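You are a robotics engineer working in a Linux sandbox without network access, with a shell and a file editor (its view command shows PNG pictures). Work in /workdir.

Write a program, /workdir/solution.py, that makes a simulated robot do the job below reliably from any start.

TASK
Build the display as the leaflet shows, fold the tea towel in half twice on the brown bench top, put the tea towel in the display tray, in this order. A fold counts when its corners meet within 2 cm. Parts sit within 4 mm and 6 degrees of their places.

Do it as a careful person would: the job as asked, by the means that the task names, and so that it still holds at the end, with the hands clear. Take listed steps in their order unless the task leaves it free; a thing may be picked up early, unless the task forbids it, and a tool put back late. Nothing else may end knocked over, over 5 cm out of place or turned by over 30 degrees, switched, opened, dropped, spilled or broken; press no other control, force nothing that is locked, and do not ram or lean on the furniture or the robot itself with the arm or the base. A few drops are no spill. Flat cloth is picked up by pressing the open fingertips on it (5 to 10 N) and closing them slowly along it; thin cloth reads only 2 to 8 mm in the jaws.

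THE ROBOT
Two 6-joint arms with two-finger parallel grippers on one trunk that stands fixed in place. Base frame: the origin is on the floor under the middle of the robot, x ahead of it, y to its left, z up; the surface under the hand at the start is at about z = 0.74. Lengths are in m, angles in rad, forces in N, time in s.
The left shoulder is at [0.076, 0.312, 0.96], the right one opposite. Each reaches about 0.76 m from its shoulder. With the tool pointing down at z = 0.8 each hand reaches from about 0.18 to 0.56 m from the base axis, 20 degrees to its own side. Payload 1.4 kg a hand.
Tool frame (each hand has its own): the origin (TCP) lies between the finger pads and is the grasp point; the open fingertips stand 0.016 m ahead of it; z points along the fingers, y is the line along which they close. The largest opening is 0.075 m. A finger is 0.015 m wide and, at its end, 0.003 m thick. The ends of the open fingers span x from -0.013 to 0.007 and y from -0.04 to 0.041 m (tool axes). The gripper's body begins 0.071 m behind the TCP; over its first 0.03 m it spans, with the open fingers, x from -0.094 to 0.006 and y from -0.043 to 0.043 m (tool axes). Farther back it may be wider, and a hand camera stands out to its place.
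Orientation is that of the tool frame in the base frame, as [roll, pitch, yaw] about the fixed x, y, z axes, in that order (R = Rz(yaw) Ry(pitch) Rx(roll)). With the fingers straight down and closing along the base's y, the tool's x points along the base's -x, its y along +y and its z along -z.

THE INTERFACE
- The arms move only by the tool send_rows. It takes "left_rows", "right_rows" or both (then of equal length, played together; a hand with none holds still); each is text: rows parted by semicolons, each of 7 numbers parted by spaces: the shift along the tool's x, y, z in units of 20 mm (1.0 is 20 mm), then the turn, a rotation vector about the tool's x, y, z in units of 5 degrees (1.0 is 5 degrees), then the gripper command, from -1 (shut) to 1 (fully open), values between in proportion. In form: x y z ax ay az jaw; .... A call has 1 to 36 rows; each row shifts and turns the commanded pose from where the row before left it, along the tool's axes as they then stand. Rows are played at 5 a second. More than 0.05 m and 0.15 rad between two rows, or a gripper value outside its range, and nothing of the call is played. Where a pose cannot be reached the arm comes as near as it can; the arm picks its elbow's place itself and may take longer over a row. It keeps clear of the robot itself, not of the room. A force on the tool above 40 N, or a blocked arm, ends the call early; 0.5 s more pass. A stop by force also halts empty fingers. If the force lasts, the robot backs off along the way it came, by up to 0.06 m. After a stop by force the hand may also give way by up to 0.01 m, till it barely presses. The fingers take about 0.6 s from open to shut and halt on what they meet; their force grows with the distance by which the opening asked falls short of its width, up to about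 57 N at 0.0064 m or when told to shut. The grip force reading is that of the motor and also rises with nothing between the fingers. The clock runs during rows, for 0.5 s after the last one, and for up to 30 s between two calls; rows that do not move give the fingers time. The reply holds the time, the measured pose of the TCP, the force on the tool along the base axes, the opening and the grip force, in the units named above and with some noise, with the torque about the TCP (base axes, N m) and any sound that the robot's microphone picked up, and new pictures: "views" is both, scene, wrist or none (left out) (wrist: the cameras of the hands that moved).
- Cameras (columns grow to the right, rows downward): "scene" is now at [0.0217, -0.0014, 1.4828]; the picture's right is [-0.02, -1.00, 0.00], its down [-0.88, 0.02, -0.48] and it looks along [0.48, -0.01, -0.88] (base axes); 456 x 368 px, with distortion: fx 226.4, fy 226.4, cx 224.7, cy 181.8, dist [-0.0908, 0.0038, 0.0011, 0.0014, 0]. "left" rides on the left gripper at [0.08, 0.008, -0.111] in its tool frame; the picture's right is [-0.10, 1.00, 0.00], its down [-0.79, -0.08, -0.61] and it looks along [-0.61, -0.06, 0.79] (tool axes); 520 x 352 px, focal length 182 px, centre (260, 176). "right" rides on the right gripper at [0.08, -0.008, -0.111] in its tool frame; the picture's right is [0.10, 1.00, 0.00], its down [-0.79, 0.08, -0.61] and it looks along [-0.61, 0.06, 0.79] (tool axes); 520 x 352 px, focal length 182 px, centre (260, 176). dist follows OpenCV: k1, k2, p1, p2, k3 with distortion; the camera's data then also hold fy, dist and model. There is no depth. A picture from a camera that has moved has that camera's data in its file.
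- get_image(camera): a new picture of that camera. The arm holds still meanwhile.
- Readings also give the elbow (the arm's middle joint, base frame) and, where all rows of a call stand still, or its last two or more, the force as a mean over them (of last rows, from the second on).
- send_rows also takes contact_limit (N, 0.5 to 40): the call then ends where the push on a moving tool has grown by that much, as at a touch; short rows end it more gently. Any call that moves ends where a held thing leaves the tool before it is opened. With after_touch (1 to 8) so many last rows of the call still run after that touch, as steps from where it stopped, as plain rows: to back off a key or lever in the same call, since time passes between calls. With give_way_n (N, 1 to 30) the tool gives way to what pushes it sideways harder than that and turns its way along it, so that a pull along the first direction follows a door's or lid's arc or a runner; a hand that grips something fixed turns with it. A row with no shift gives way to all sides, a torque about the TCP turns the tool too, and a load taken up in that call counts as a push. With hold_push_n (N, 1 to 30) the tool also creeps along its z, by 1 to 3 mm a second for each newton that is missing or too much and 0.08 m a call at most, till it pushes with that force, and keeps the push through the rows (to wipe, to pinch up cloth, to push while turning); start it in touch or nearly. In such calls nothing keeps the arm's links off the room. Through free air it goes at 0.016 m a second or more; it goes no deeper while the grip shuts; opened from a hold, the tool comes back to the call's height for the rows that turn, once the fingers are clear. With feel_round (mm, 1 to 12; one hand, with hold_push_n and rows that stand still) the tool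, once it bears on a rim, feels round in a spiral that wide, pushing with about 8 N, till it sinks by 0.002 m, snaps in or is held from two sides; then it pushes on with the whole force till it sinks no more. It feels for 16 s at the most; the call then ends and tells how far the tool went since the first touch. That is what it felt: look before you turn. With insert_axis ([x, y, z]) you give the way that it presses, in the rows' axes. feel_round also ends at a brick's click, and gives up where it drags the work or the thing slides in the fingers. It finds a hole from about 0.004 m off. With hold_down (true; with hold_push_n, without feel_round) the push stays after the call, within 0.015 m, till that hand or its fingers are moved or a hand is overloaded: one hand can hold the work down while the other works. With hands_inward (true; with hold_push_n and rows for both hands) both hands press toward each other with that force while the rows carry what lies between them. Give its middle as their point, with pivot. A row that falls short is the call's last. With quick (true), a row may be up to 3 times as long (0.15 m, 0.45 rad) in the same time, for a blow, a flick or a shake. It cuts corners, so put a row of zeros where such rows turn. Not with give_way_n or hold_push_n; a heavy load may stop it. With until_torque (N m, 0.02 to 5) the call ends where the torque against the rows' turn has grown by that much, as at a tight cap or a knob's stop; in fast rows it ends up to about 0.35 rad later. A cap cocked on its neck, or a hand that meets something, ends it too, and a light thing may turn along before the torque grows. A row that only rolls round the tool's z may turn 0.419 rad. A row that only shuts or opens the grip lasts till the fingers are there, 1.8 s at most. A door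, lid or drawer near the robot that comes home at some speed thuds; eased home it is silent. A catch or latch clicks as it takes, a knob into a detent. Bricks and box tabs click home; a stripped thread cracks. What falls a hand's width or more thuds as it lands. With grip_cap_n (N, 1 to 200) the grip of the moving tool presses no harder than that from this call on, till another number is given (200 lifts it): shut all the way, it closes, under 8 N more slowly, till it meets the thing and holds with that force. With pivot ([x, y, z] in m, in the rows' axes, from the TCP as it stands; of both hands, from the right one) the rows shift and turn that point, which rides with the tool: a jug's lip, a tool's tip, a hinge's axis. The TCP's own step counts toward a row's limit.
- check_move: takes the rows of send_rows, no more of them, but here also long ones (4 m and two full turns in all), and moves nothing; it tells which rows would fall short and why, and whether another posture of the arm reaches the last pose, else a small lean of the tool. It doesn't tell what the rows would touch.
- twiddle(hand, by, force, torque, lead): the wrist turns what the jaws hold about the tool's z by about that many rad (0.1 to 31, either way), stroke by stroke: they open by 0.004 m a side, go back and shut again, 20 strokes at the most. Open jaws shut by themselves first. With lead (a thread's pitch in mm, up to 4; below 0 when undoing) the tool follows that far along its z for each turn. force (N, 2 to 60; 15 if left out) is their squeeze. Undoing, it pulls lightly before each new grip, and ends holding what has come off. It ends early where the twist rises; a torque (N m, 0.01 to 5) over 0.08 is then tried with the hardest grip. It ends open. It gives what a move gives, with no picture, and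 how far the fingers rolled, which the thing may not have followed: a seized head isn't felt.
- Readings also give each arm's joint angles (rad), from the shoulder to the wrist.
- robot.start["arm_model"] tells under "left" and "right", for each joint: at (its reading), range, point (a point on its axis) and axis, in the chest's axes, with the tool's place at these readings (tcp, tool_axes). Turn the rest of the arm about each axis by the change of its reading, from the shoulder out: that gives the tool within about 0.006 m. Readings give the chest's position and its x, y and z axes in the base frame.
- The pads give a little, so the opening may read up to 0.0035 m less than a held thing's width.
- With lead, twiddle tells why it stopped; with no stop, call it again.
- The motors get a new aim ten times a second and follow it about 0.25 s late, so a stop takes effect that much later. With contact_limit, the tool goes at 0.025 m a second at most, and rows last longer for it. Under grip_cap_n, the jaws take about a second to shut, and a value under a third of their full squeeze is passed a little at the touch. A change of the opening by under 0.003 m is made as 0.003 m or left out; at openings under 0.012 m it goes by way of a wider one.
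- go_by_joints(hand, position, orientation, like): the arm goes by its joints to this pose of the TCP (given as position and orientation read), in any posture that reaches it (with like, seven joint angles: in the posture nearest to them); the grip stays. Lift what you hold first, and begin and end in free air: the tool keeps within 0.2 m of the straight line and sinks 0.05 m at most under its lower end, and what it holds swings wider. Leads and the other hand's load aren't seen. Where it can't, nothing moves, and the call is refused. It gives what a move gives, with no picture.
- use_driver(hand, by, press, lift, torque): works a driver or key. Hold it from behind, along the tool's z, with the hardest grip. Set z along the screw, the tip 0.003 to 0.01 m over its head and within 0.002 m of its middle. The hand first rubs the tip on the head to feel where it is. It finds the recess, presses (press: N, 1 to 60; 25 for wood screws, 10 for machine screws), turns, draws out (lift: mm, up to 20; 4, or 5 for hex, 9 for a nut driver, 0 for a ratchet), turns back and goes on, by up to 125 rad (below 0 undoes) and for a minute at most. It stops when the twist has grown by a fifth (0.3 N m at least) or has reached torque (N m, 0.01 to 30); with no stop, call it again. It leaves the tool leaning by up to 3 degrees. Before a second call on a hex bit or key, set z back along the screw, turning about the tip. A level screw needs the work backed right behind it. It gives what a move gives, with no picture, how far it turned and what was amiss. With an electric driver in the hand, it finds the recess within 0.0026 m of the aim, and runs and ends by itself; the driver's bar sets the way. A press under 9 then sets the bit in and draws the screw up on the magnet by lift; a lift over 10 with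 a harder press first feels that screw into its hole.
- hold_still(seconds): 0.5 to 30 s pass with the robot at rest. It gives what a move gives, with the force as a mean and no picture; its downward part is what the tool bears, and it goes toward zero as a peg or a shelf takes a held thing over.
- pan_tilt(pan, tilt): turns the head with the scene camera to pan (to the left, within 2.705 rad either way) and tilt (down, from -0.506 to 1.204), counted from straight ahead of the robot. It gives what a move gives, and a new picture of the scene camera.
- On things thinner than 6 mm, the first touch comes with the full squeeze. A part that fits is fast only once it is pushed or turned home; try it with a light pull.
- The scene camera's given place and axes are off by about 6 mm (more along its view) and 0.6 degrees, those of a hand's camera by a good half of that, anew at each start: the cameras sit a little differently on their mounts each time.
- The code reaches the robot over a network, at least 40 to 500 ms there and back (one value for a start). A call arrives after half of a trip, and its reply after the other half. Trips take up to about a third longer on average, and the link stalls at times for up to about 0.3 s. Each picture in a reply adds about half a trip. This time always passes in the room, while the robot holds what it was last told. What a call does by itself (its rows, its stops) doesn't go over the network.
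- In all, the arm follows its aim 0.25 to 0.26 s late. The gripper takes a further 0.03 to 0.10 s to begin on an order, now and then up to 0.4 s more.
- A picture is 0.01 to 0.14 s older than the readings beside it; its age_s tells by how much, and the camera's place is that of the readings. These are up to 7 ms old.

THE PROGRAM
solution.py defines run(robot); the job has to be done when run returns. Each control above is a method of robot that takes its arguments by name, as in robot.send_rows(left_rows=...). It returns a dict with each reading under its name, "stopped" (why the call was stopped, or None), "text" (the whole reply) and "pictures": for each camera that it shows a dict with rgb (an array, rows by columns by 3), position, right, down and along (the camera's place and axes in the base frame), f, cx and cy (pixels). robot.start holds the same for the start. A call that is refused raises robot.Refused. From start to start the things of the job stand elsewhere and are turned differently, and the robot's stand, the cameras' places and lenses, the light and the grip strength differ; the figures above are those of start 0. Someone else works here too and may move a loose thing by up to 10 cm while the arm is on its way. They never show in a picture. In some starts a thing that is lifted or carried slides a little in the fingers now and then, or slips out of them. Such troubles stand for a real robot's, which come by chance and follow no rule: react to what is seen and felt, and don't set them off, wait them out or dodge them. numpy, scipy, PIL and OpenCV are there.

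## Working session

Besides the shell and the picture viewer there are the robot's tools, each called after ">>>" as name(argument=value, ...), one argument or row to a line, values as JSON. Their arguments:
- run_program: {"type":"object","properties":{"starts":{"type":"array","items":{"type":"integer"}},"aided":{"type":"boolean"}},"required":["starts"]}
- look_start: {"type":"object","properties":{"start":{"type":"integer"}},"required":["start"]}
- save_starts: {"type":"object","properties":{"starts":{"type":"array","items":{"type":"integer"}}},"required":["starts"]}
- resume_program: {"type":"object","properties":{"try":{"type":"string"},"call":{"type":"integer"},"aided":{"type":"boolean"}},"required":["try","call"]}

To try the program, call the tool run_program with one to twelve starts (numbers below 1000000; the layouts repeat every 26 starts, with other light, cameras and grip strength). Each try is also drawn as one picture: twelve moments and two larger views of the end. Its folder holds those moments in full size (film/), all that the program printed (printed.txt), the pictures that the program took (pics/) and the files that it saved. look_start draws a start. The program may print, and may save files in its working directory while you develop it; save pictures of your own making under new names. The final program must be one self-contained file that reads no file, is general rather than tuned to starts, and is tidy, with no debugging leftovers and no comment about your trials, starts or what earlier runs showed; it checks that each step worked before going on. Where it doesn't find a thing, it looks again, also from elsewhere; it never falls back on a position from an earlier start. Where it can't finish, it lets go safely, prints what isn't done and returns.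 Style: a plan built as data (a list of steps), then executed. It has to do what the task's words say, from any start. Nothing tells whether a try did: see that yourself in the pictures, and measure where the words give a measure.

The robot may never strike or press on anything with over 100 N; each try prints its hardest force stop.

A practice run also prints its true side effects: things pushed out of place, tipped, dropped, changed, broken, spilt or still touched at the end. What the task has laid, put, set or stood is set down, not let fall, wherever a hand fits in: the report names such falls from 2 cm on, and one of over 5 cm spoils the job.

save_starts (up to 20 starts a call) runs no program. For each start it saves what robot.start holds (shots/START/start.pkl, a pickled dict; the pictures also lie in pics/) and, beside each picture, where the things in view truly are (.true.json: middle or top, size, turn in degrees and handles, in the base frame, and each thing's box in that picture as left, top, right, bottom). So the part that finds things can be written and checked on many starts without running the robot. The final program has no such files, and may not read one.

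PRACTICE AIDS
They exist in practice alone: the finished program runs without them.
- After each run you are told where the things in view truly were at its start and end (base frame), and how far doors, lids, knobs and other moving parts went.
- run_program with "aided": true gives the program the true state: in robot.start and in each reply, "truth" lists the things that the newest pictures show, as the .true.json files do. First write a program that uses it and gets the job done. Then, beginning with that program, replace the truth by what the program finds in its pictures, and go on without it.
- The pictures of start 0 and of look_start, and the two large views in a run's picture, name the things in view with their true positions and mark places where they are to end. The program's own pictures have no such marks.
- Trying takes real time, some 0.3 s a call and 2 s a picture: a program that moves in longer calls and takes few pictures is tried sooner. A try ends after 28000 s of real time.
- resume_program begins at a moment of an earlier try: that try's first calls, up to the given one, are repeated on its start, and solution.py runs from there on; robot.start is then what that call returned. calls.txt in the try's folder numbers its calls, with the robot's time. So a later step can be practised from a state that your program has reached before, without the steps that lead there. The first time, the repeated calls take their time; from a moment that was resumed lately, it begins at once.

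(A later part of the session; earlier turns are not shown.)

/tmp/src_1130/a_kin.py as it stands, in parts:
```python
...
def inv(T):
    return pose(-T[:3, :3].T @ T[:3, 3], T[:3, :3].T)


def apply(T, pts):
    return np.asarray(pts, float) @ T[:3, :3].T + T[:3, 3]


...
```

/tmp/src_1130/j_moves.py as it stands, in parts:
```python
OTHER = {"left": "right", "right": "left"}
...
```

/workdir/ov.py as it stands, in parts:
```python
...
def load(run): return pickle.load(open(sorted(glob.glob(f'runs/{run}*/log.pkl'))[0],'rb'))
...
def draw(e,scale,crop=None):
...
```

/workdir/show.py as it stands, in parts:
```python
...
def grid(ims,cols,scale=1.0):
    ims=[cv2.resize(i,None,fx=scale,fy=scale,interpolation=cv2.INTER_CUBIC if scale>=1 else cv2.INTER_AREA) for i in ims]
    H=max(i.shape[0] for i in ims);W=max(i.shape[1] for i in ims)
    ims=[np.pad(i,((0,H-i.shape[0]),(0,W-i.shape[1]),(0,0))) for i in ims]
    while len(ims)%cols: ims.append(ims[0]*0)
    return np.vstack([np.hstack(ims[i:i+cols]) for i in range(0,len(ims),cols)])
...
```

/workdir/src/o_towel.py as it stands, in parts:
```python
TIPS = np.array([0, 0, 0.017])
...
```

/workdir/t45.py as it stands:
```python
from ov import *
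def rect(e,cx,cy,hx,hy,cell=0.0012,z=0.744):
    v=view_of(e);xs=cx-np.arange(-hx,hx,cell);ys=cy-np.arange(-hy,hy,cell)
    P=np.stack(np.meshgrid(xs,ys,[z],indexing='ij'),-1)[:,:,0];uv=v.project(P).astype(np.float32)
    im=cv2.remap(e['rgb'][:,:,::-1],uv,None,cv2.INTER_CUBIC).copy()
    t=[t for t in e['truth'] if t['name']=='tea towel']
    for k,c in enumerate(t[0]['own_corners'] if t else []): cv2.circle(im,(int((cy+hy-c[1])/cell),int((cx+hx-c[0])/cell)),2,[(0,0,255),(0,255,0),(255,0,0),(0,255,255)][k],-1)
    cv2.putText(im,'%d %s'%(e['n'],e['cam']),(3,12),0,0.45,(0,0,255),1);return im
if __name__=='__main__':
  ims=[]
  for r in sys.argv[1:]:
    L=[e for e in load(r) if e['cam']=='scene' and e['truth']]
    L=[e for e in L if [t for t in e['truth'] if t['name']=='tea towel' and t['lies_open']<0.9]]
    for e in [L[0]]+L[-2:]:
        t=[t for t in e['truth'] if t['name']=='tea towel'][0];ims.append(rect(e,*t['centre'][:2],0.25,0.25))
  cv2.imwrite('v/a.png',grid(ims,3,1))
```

>>> run_program(
  starts=[0,35,55,98,18,27,74,83,12,45],
  aided=true,
)

```text
start 0: the program ran to its end; ended at 329 s after 143 calls; force stops 0; side effects: none; picture: runs/037_start0/film.png
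truly, at the start (base frame, m): display tray middle [0.516, -0.34, 0.754], turned -53.0 degrees; sign post middle [0.56, 0.523, 0.799], turned 166.0 degrees; sign post middle [0.549, 0.48, 0.799], turned 166.0 degrees; dark green sign middle [0.363, 0.565, 0.765], turned 139.0 degrees; cream label block middle [0.317, 0.4, 0.763], turned -12.0 degrees; little woven hoop middle [0.534, 0.417, 0.788], turned -104.0 degrees; tea towel middle [0.445, 0.11, 0.741], its own corners [[0.279, -0.123, 0.741], [0.596, -0.127, 0.745], [0.604, 0.335, 0.741], [0.287, 0.338, 0.741]], 100% lying open; brown bench top top [0.63, 0.1, 0.74], turned -90.0 degrees; display tray top [0.506, -0.348, 0.745], turned -53.0 degrees; post block middle [0.546, 0.465, 0.751], turned -104.0 degrees
truly, at the end (base frame, m): display tray middle [0.441, -0.379, 0.754], turned -86.0 degrees; tea towel middle [0.389, 0.103, 0.749], its own corners [[0.453, 0.004, 0.741], [0.474, 0.016, 0.75], [0.492, 0.014, 0.741], [0.453, -0.018, 0.741]], 30% lying open; brown bench top top [0.63, 0.1, 0.74], turned -90.0 degrees
{'stow': '21'}
   2.4 2.4  84 F1 W7 (0,-6) (0,-5) top 18 0.53
 m2 [114 left] [115 left]   2.2 2.2  142 F2 W50 (0,22) (-18,2) (-20,-12) (-38,-32) top 38 0.3
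calls 143 sim 329s real 609s

start 35: the program ran to its end; ended at 327 s after 139 calls; force stops 0; side effects: none; picture: runs/037_start35/film.png
truly, at the start (base frame, m): display tray middle [0.337, -0.321, 0.754], turned -95.0 degrees; sign post middle [0.419, 0.512, 0.799], turned -150.0 degrees; sign post middle [0.441, 0.473, 0.799], turned -150.0 degrees; dark green sign middle [0.247, 0.535, 0.765], turned 173.0 degrees; cream label block middle [0.482, 0.305, 0.763], turned 180.0 degrees; little woven hoop middle [0.473, 0.416, 0.788], turned -60.0 degrees; tea towel middle [0.345, 0.06, 0.741], its own corners [[0.179, -0.173, 0.741], [0.496, -0.177, 0.745], [0.504, 0.285, 0.741], [0.187, 0.288, 0.741]], 100% lying open; brown bench top top [0.53, 0.05, 0.74], turned -90.0 degrees; display tray top [0.325, -0.32, 0.745], turned -95.0 degrees; post block middle [0.448, 0.46, 0.751], turned -60.0 degrees
truly, at the end (base frame, m): tea towel middle [0.386, 0.104, 0.749], its own corners [[0.451, -0.01, 0.741], [0.465, 0.0, 0.749], [0.485, 0.023, 0.741], [0.444, -0.012, 0.742]], 29% lying open; brown bench top top [0.53, 0.05, 0.74], turned -90.0 degrees
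{'opening2': 0.06, 'stow': '12'}
   2.5 2.7  80 F1 W29 (2,-18) (24,-15) top 19 0.54
 m1   2.0 2.5  138 F2 W53 (7,2) (-19,-23) (-14,-10) (-40,-35) top 29 0.29
calls 139 sim 327s real 622s

start 55: the program ran to its end; ended at 433 s after 177 calls; force stops 1, the hardest at 41 N; side effects: none; picture: runs/037_start55/film.png
truly, at the start (base frame, m): display tray middle [0.502, -0.433, 0.754], turned 29.0 degrees; sign post middle [0.595, 0.437, 0.799], turned -177.0 degrees; sign post middle [0.598, 0.393, 0.799], turned -177.0 degrees; dark green sign middle [0.327, 0.401, 0.765], turned -114.0 degrees; cream label block middle [0.436, 0.314, 0.763], turned -56.0 degrees; little woven hoop middle [0.602, 0.328, 0.788], turned -87.0 degrees; tea towel middle [0.375, 0.009, 0.741], its own corners [[0.199, -0.216, 0.741], [0.515, -0.234, 0.745], [0.544, 0.226, 0.741], [0.227, 0.244, 0.741]], 100% lying open; brown bench top top [0.58, 0.0, 0.74], turned -90.0 degrees; display tray top [0.508, -0.443, 0.745], turned 29.0 degrees; post block middle [0.599, 0.378, 0.751], turned -87.0 degrees; display leaflet middle [0.688, 0.004, 0.873], turned -96.0 degrees
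truly, at the end (base frame, m): tea towel middle [0.38, 0.108, 0.747], its own corners [[0.427, -0.027, 0.741], [0.451, 0.018, 0.751], [0.477, 0.022, 0.741], [0.438, -0.016, 0.742]], 29% lying open; brown bench top top [0.58, 0.0, 0.74], turned -90.0 degrees
{'stow': '12'}
 [41 right lead [ -1 -24  28  -9  17  35] q [-54  15 125  11  71 -38] time_s: 101.8 left_position: [0.2587, 0.4642, 0.8863] left_orientation: [-3.14, 0.21, -2.542] left_contact_force: [-0.9, -0.4, -0.2] left_ft_torque: [] [44 right lead [ 7 -6  6  1  1 46] q [ -34    9  128   37   91 -115] ] [46 right lead [ 9  2 10 -8 -1 49] q [ -34    9  128   37   91 -117] ] [48 right lead [ 8  3 10 -9 -2 50] q [ -34    9  129   37   91 -117] ] [49 right lead [ 8  4 10 -9 -3 50] q [ -34    9  128   37   91 -117] ] [50 right lead [ 8  4 10 -9 -3 50] q [ -34    9  129   37   91 -117] ] [51 right lead [ 8  4 10 -9 -3 50] q [ -34    9  129   37   91 -117] ] [52 right lead [  8  11  12 -18  -3  50] q [ -33    9  129   37   91 -117] ] [53 right lead [  8  10  12 -19  -3  50] q [ -33    9  129   37   91 -117] ] [54 right lead [  8  10  12 -19  -3  50] q [ -33    9  129   37   91 -117] ] [57 right lead [ 2 -8 -9 17 -1  2] q [ -33    9  129   38   91 -117] ] [60 right lead [  3 -14  -5  19  -3   4] q [-28  17 138  22  92 -72] ] [62 stopped in row 4 (right hand): the force on the tool passed its limit at 41 N (the readings are from]   2.5 2.3  117 F1 W11 (7,-2) (-9,-2) top 27 0.5
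 m-2 [148 left] [149 left]   2.9 2.0 [174 left lead [ 8  1 -8  8  8 -2] q [-62 -20 130  -5  49 -11] ]  176 F2 W70 (-11,-11) (-25,-4) (-24,-45) (-38,-38) top 33 0.29
calls 177 sim 432s real 790s

start 98: the program ran to its end; ended at 417 s after 180 calls; force stops 0; side effects: none; picture: runs/037_start98/film.png
truly, at the start (base frame, m): display tray middle [0.493, -0.347, 0.754], turned -9.0 degrees; sign post middle [0.448, 0.517, 0.799], turned -149.0 degrees; sign post middle [0.472, 0.479, 0.799], turned -149.0 degrees; dark green sign middle [0.431, 0.616, 0.765], turned 8.0 degrees; cream label block middle [0.296, 0.44, 0.763], turned -83.0 degrees; little woven hoop middle [0.506, 0.423, 0.788], turned -59.0 degrees; tea towel middle [0.464, 0.094, 0.741], its own corners [[0.298, -0.139, 0.741], [0.615, -0.142, 0.745], [0.623, 0.319, 0.741], [0.306, 0.322, 0.741]], 100% lying open; brown bench top top [0.63, 0.1, 0.74], turned -90.0 degrees; display tray top [0.491, -0.359, 0.745], turned -9.0 degrees; post block middle [0.479, 0.466, 0.751], turned -59.0 degrees
truly, at the end (base frame, m): display tray middle [0.457, -0.392, 0.754], turned -87.0 degrees; tea towel middle [0.428, 0.025, 0.756], its own corners [[0.5, -0.046, 0.741], [0.464, -0.102, 0.746], [0.522, 0.037, 0.743], [0.526, 0.02, 0.741]], 24% lying open
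{'opening2': 0.06, 'stow': '21'}
   2.7 2.4  82 F1 W11 (6,-6) (8,-6) top 17 0.53
 m2   2.4 4.3  139 F2 W16 (-14,-6) (-4,-3) (-10,-5) (0,-2) top 30 0.27
   4.2 2.1  179 S2 W150 (-26,-66) (-57,-138) (35,55) (4,-16) top 44 0.24
calls 180 sim 416s real 828s

start 18: the program ran to its end; ended at 364 s after 157 calls; force stops 0; side effects: none; picture: runs/037_start18/film.png
truly, at the start (base frame, m): display tray middle [0.515, -0.532, 0.754], turned 43.0 degrees; sign post middle [0.532, 0.305, 0.799], turned -174.0 degrees; sign post middle [0.537, 0.26, 0.799], turned -174.0 degrees; dark green sign middle [0.395, 0.237, 0.765], turned 15.0 degrees; cream label block middle [0.375, 0.328, 0.763], turned -142.0 degrees; little woven hoop middle [0.543, 0.195, 0.788], turned -84.0 degrees; tea towel middle [0.445, -0.09, 0.741], its own corners [[0.279, -0.323, 0.741], [0.596, -0.327, 0.745], [0.604, 0.135, 0.741], [0.287, 0.138, 0.741]], 100% lying open; brown bench top top [0.63, -0.1, 0.74], turned -90.0 degrees; display tray top [0.523, -0.541, 0.745], turned 43.0 degrees; post block middle [0.538, 0.245, 0.751], turned -84.0 degrees
truly, at the end (base frame, m): little woven hoop middle [0.543, 0.195, 0.788], turned -84.0 degrees; tea towel middle [0.398, 0.017, 0.745], its own corners [[0.451, -0.116, 0.741], [0.471, -0.085, 0.749], [0.497, -0.065, 0.741], [0.451, -0.107, 0.743]], 29% lying open; brown bench top top [0.63, -0.1, 0.74], turned -90.0 degrees
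{'stow': '21'}
   2.4 2.7  99 F1 W11 (7,-8) (7,-8) top 20 0.53
 m-1   4.0 2.4  156 F2 W68 (0,-9) (-26,-20) (-19,-31) (-45,-41) top 27 0.29
calls 157 sim 364s real 689s

start 27: the program ran to its end; ended at 389 s after 196 calls; force stops 0; side effects: none; picture: runs/037_start27/film.png
truly, at the start (base frame, m): display tray middle [0.551, -0.407, 0.754], turned 26.0 degrees; sign post middle [0.496, 0.45, 0.799], turned -173.0 degrees; sign post middle [0.502, 0.405, 0.799], turned -173.0 degrees; dark green sign middle [0.62, 0.601, 0.765], turned -9.0 degrees; cream label block middle [0.385, 0.36, 0.763], turned -76.0 degrees; little woven hoop middle [0.51, 0.341, 0.788], turned -83.0 degrees; tea towel middle [0.541, 0.031, 0.741], its own corners [[0.374, -0.201, 0.741], [0.691, -0.206, 0.745], [0.701, 0.255, 0.741], [0.384, 0.26, 0.741]], 100% lying open; brown bench top top [0.68, 0.05, 0.74], turned -90.0 degrees; display tray top [0.556, -0.418, 0.745], turned 26.0 degrees; post block middle [0.504, 0.39, 0.751], turned -83.0 degrees
truly, at the end (base frame, m): display tray middle [0.525, -0.469, 0.754], turned -89.0 degrees; tea towel middle [0.455, -0.007, 0.752], its own corners [[0.532, 0.098, 0.741], [0.499, 0.038, 0.744], [0.537, 0.061, 0.746], [0.553, 0.07, 0.743]], 23% lying open; brown bench top top [0.68, 0.05, 0.74], turned -90.0 degrees
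{'opening2': 0.06, 'stow': '12'}
 [85 left]   2.3 2.3  98 F1 W9 (8,-3) (7,-2) top 17 0.52
 m-0 [129 left]   2.7 2.5  156 F2 W19 (-5,12) (-5,10) (12,3) (12,1) top 27 0.27
   3.5 23.5  195 S1 W68 (-21,27) (-38,-23) (33,60) (16,9) top 42 0.23
calls 196 sim 389s real 785s

start 74: the program ran to its end; ended at 376 s after 155 calls; force stops 0; side effects: none; picture: runs/037_start74/film.png
truly, at the start (base frame, m): display tray middle [0.492, -0.461, 0.754], turned 81.0 degrees; sign post middle [0.462, 0.382, 0.799], turned -147.0 degrees; sign post middle [0.486, 0.344, 0.799], turned -147.0 degrees; dark green sign middle [0.384, 0.296, 0.765], turned 98.0 degrees; cream label block middle [0.302, 0.365, 0.763], turned 27.0 degrees; little woven hoop middle [0.521, 0.289, 0.788], turned -57.0 degrees; tea towel middle [0.395, -0.04, 0.741], its own corners [[0.229, -0.273, 0.741], [0.546, -0.277, 0.745], [0.554, 0.185, 0.741], [0.237, 0.188, 0.741]], 100% lying open; brown bench top top [0.58, -0.05, 0.74], turned -90.0 degrees; display tray top [0.504, -0.463, 0.745], turned 81.0 degrees; post block middle [0.494, 0.331, 0.751], turned -57.0 degrees; display leaflet middle [0.698, -0.022, 0.873], turned -94.0 degrees
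truly, at the end (base frame, m): dark green sign middle [0.384, 0.296, 0.765], turned 98.0 degrees; tea towel middle [0.366, 0.059, 0.748], its own corners [[0.421, 0.185, 0.743], [0.38, 0.152, 0.741], [0.446, 0.154, 0.741], [0.432, 0.191, 0.741]], 28% lying open; brown bench top top [0.58, -0.05, 0.74], turned -90.0 degrees
{'stow': '12'}
 [83 left]   2.4 2.4  96 F1 W8 (5,-6) (1,-5) top 17 0.53
 m-0 [127 left]   2.4 2.8  154 F2 W66 (-11,-6) (-66,-2) (40,33) (-14,37) top 45 0.28
calls 155 sim 376s real 680s

start 83: the program ran to its end; ended at 464 s after 232 calls; force stops 0; side effects: none; picture: runs/037_start83/film.png
truly, at the start (base frame, m): display tray middle [0.487, -0.419, 0.754], turned 94.0 degrees; sign post middle [0.598, 0.338, 0.799], turned 147.0 degrees; sign post middle [0.574, 0.3, 0.799], turned 147.0 degrees; dark green sign middle [0.434, 0.357, 0.765], turned -108.0 degrees; cream label block middle [0.314, 0.221, 0.763], turned 167.0 degrees; little woven hoop middle [0.539, 0.246, 0.788], turned -123.0 degrees; tea towel middle [0.445, -0.04, 0.741], its own corners [[0.279, -0.273, 0.741], [0.596, -0.277, 0.745], [0.604, 0.185, 0.741], [0.287, 0.188, 0.741]], 100% lying open; brown bench top top [0.63, -0.05, 0.74], turned -90.0 degrees; display tray top [0.499, -0.418, 0.745], turned 94.0 degrees; post block middle [0.566, 0.287, 0.751], turned -123.0 degrees
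truly, at the end (base frame, m): tea towel middle [0.41, 0.087, 0.759], its own corners [[0.465, 0.014, 0.741], [0.444, -0.015, 0.742], [0.468, 0.004, 0.741], [0.487, 0.029, 0.742]], 20% lying open; brown bench top top [0.63, -0.05, 0.74], turned -90.0 degrees
{'opening2': 0.06, 'stow': '21'}
   2.9 2.9  95 F1 W9 (6,-6) (6,-5) top 16 0.53
 m-1   2.3 3.1  152 F2 W20 (-15,-7) (1,1) (-17,-8) (-1,0) top 35 0.26
   2.9 5.7  192 S2 W23 (5,7) (-15,-9) (22,0) (2,-17) top 29 0.26
   3.4 34.6  231 S1 W61 (-21,-15) (-24,-19) (21,28) (18,25) top 51 0.2
calls 232 sim 464s real 991s

start 12: the program ran to its end; ended at 268 s after 99 calls; force stops 0; side effects: none; picture: runs/037_start12/film.png
truly, at the start (base frame, m): display tray middle [0.426, -0.482, 0.754], turned 85.0 degrees; sign post middle [0.509, 0.353, 0.799], turned 156.0 degrees; sign post middle [0.49, 0.312, 0.799], turned 156.0 degrees; dark green sign middle [0.321, 0.248, 0.765], turned -9.0 degrees; cream label block middle [0.272, 0.389, 0.763], turned 69.0 degrees; little woven hoop middle [0.464, 0.252, 0.788], turned -114.0 degrees; tea towel middle [0.395, -0.04, 0.741], its own corners [[0.229, -0.273, 0.741], [0.546, -0.277, 0.745], [0.554, 0.185, 0.741], [0.237, 0.188, 0.741]], 100% lying open; brown bench top top [0.58, -0.05, 0.74], turned -90.0 degrees; display tray top [0.438, -0.483, 0.745], turned 85.0 degrees; post block middle [0.484, 0.298, 0.751], turned -114.0 degrees
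truly, at the end (base frame, m): display tray middle [0.394, -0.532, 0.754], turned -87.0 degrees; dark green sign middle [0.321, 0.248, 0.765], turned -9.0 degrees; little woven hoop middle [0.464, 0.252, 0.788], turned -114.0 degrees; tea towel middle [0.423, -0.001, 0.742], its own corners [[0.556, -0.15, 0.741], [0.532, 0.167, 0.745], [0.531, 0.141, 0.741], [0.505, -0.175, 0.742]], 53% lying open; brown bench top top [0.58, -0.05, 0.74], turned -90.0 degrees; post block middle [0.484, 0.298, 0.751], turned -114.0 degrees
{'stow': '21'}
   2.5 2.2  98 F1 W56 (51,24) (1,26) top 19 0.53
calls 99 sim 268s real 432s

start 45: the program ran to its end; ended at 417 s after 193 calls; force stops 0; side effects: none; picture: runs/037_start45/film.png
truly, at the start (base frame, m): display tray middle [0.517, -0.351, 0.754], turned 17.0 degrees; sign post middle [0.555, 0.574, 0.799], turned -170.0 degrees; sign post middle [0.563, 0.53, 0.799], turned -170.0 degrees; dark green sign middle [0.475, 0.463, 0.765], turned -85.0 degrees; cream label block middle [0.295, 0.384, 0.763], turned 15.0 degrees; little woven hoop middle [0.574, 0.466, 0.788], turned -80.0 degrees; tea towel middle [0.495, 0.118, 0.741], its own corners [[0.347, -0.127, 0.741], [0.663, -0.107, 0.745], [0.637, 0.354, 0.741], [0.321, 0.334, 0.741]], 100% lying open; brown bench top top [0.63, 0.1, 0.74], turned -90.0 degrees; display tray top [0.52, -0.362, 0.745], turned 17.0 degrees; post block middle [0.565, 0.515, 0.751], turned -80.0 degrees
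truly, at the end (base frame, m): display tray middle [0.486, -0.395, 0.754], turned -88.0 degrees; tea towel middle [0.441, -0.001, 0.754], its own corners [[0.484, -0.109, 0.741], [0.515, -0.067, 0.761], [0.517, -0.093, 0.741], [0.498, -0.092, 0.741]], 23% lying open
{'opening2': 0.06, 'stow': '12'}
   2.5 2.7  97 F1 W7 (7,-2) (1,0) top 14 0.53
 m1   2.0 2.7  154 F2 W21 (-13,-6) (1,2) (-13,-14) (1,-5) top 36 0.26
   3.4 24.3  192 S1 W55 (-14,-17) (-2,25) (-31,-41) (-19,1) top 42 0.23
calls 193 sim 417s real 860s
```

```bash
cd /workdir && cat > t57.py <<'E'
from t45 import *
os.environ['RAW']='1'
ims=[];FO=int(os.environ.get('FO',1))
for r in sys.argv[1:]:
    A=load(r);L=[e for e in A if e['notes'] and isinstance(e['notes'][-1],tuple) and e['notes'][-1][0]==FO]
    for e in L:
        f,tag,cr,go=e['notes'][-1];F=inv(cr if tag in ('down','shut',0,1) else go)
        t=[t for t in e['truth'] if t['name']=='tea towel'][0];C=(apply(F,t['own_corners'])*1000).astype(int)
        if e is L[0]: cam='right' if t['own_corners'][0][1]<cr[1,3] else 'left'
        if e['cam']=='left' and tag in eval(os.environ.get('TAGS',"('down','shut',2)")): print(r[4:],'%5s'%tag,*[(apply(F@T,TIPS)*1000).round().astype(int) for h,(T,w) in e['tools'].items()],'|',*C)
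    pick=lambda tag,cam:[e for e in L if e['notes'][-1][1]==tag and e['cam']==cam][0]
    ims+=[draw(pick(tag,c),1.05,(160,130,360,300)) for c in (cam,OTHER[cam]) for tag in eval(os.environ.get('PICS',"('shut',0,2)"))]
    e=[e for e in A if e['cam']=='scene' and e['n']>L[-1]['n']][0];t=[t for t in e['truth'] if t['name']=='tea towel'][0];ims.append(rect(e,*t['centre'][:2],0.134,0.157,0.0015))
cv2.imwrite('v/a.png',grid(ims,7,1))
E
python3 t57.py 037_start0 037_start18 037_start27 037_start45 037_start83 037_start98
```

```text
start0  down [ -1 -81   3] [  0 101   5] | [158 113   2] [-157  106    6] [-164  104    1] [151 113   1]
start0  shut [  1 -81   3] [  2 102   5] | [139 102   3] [-137   94    7] [-134  110    1] [116 125   2]
start0     2 [-172  -87  160] [-174   99  168] | [-163  102   27] [-214   78   35] [-213   85   13] [-160  121   43]
start18  down [ -1 -83   4] [  2 106   3] | [149 123   3] [-166  108    5] [-174  100    1] [141 116   1]
start18  shut [  0 -84   4] [  2 105   3] | [113 134   3] [-140  103    6] [-141  101    1] [107 125   1]
start18     2 [-178  -87  169] [-174  106  172] | [-166  130   41] [-202  102   49] [-197   85   20] [-173  126   56]
start27  down [   1 -104    3] [ 1 85  4] | [-156 -119    3] [ 160 -108    7] [ 161 -100    1] [-154 -111    1]
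start27  shut [   4 -103    3] [-2 85  4] | [-135 -121    3] [ 138 -105    7] [ 136 -100    1] [-130 -117    1]
start27     2 [-181 -105  178] [-184   83  177] | [-214 -117   50] [-166 -114   40] [-176 -104   38] [-210 -106   41]
start45  down [  1 -86   1] [  1 106   2] | [153 120   3] [-163  114    7] [-165  113    1] [151 114   1]
start45  shut [  4 -87   0] [  1 106   2] | [135 122   3] [-141  115    6] [-138  119    1] [131 119   1]
start45     2 [-178  -89  168] [-181  105  175] | [-173  127   37] [-213  112   42] [-202  113   34] [-173  123   31]
start83  down [  0 -82   4] [  2 103   2] | [155 120   3] [-161  103    6] [-166   97    1] [149 114   1]
start83  shut [  1 -82   4] [  0 104   3] | [134 123   2] [-137  110    6] [-139  107    1] [123 122   1]
start83     2 [-182  -86  174] [-181  103  173] | [-164  120   38] [-199  113   45] [-177  107   34] [-165  110   32]
start98  down [  0 -84   2] [  0 104   5] | [160 110   3] [-156  115    6] [-163  106    1] [153 105   1]
start98  shut [  5 -87   2] [ -2 104   5] | [136 114   3] [-133  117    6] [-138  111    1] [131 111   1]
start98     2 [-186  -89  177] [-184  102  180] | [-168  117   41] [-204  105   45] [-187  101   35] [-170  112   33]
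```

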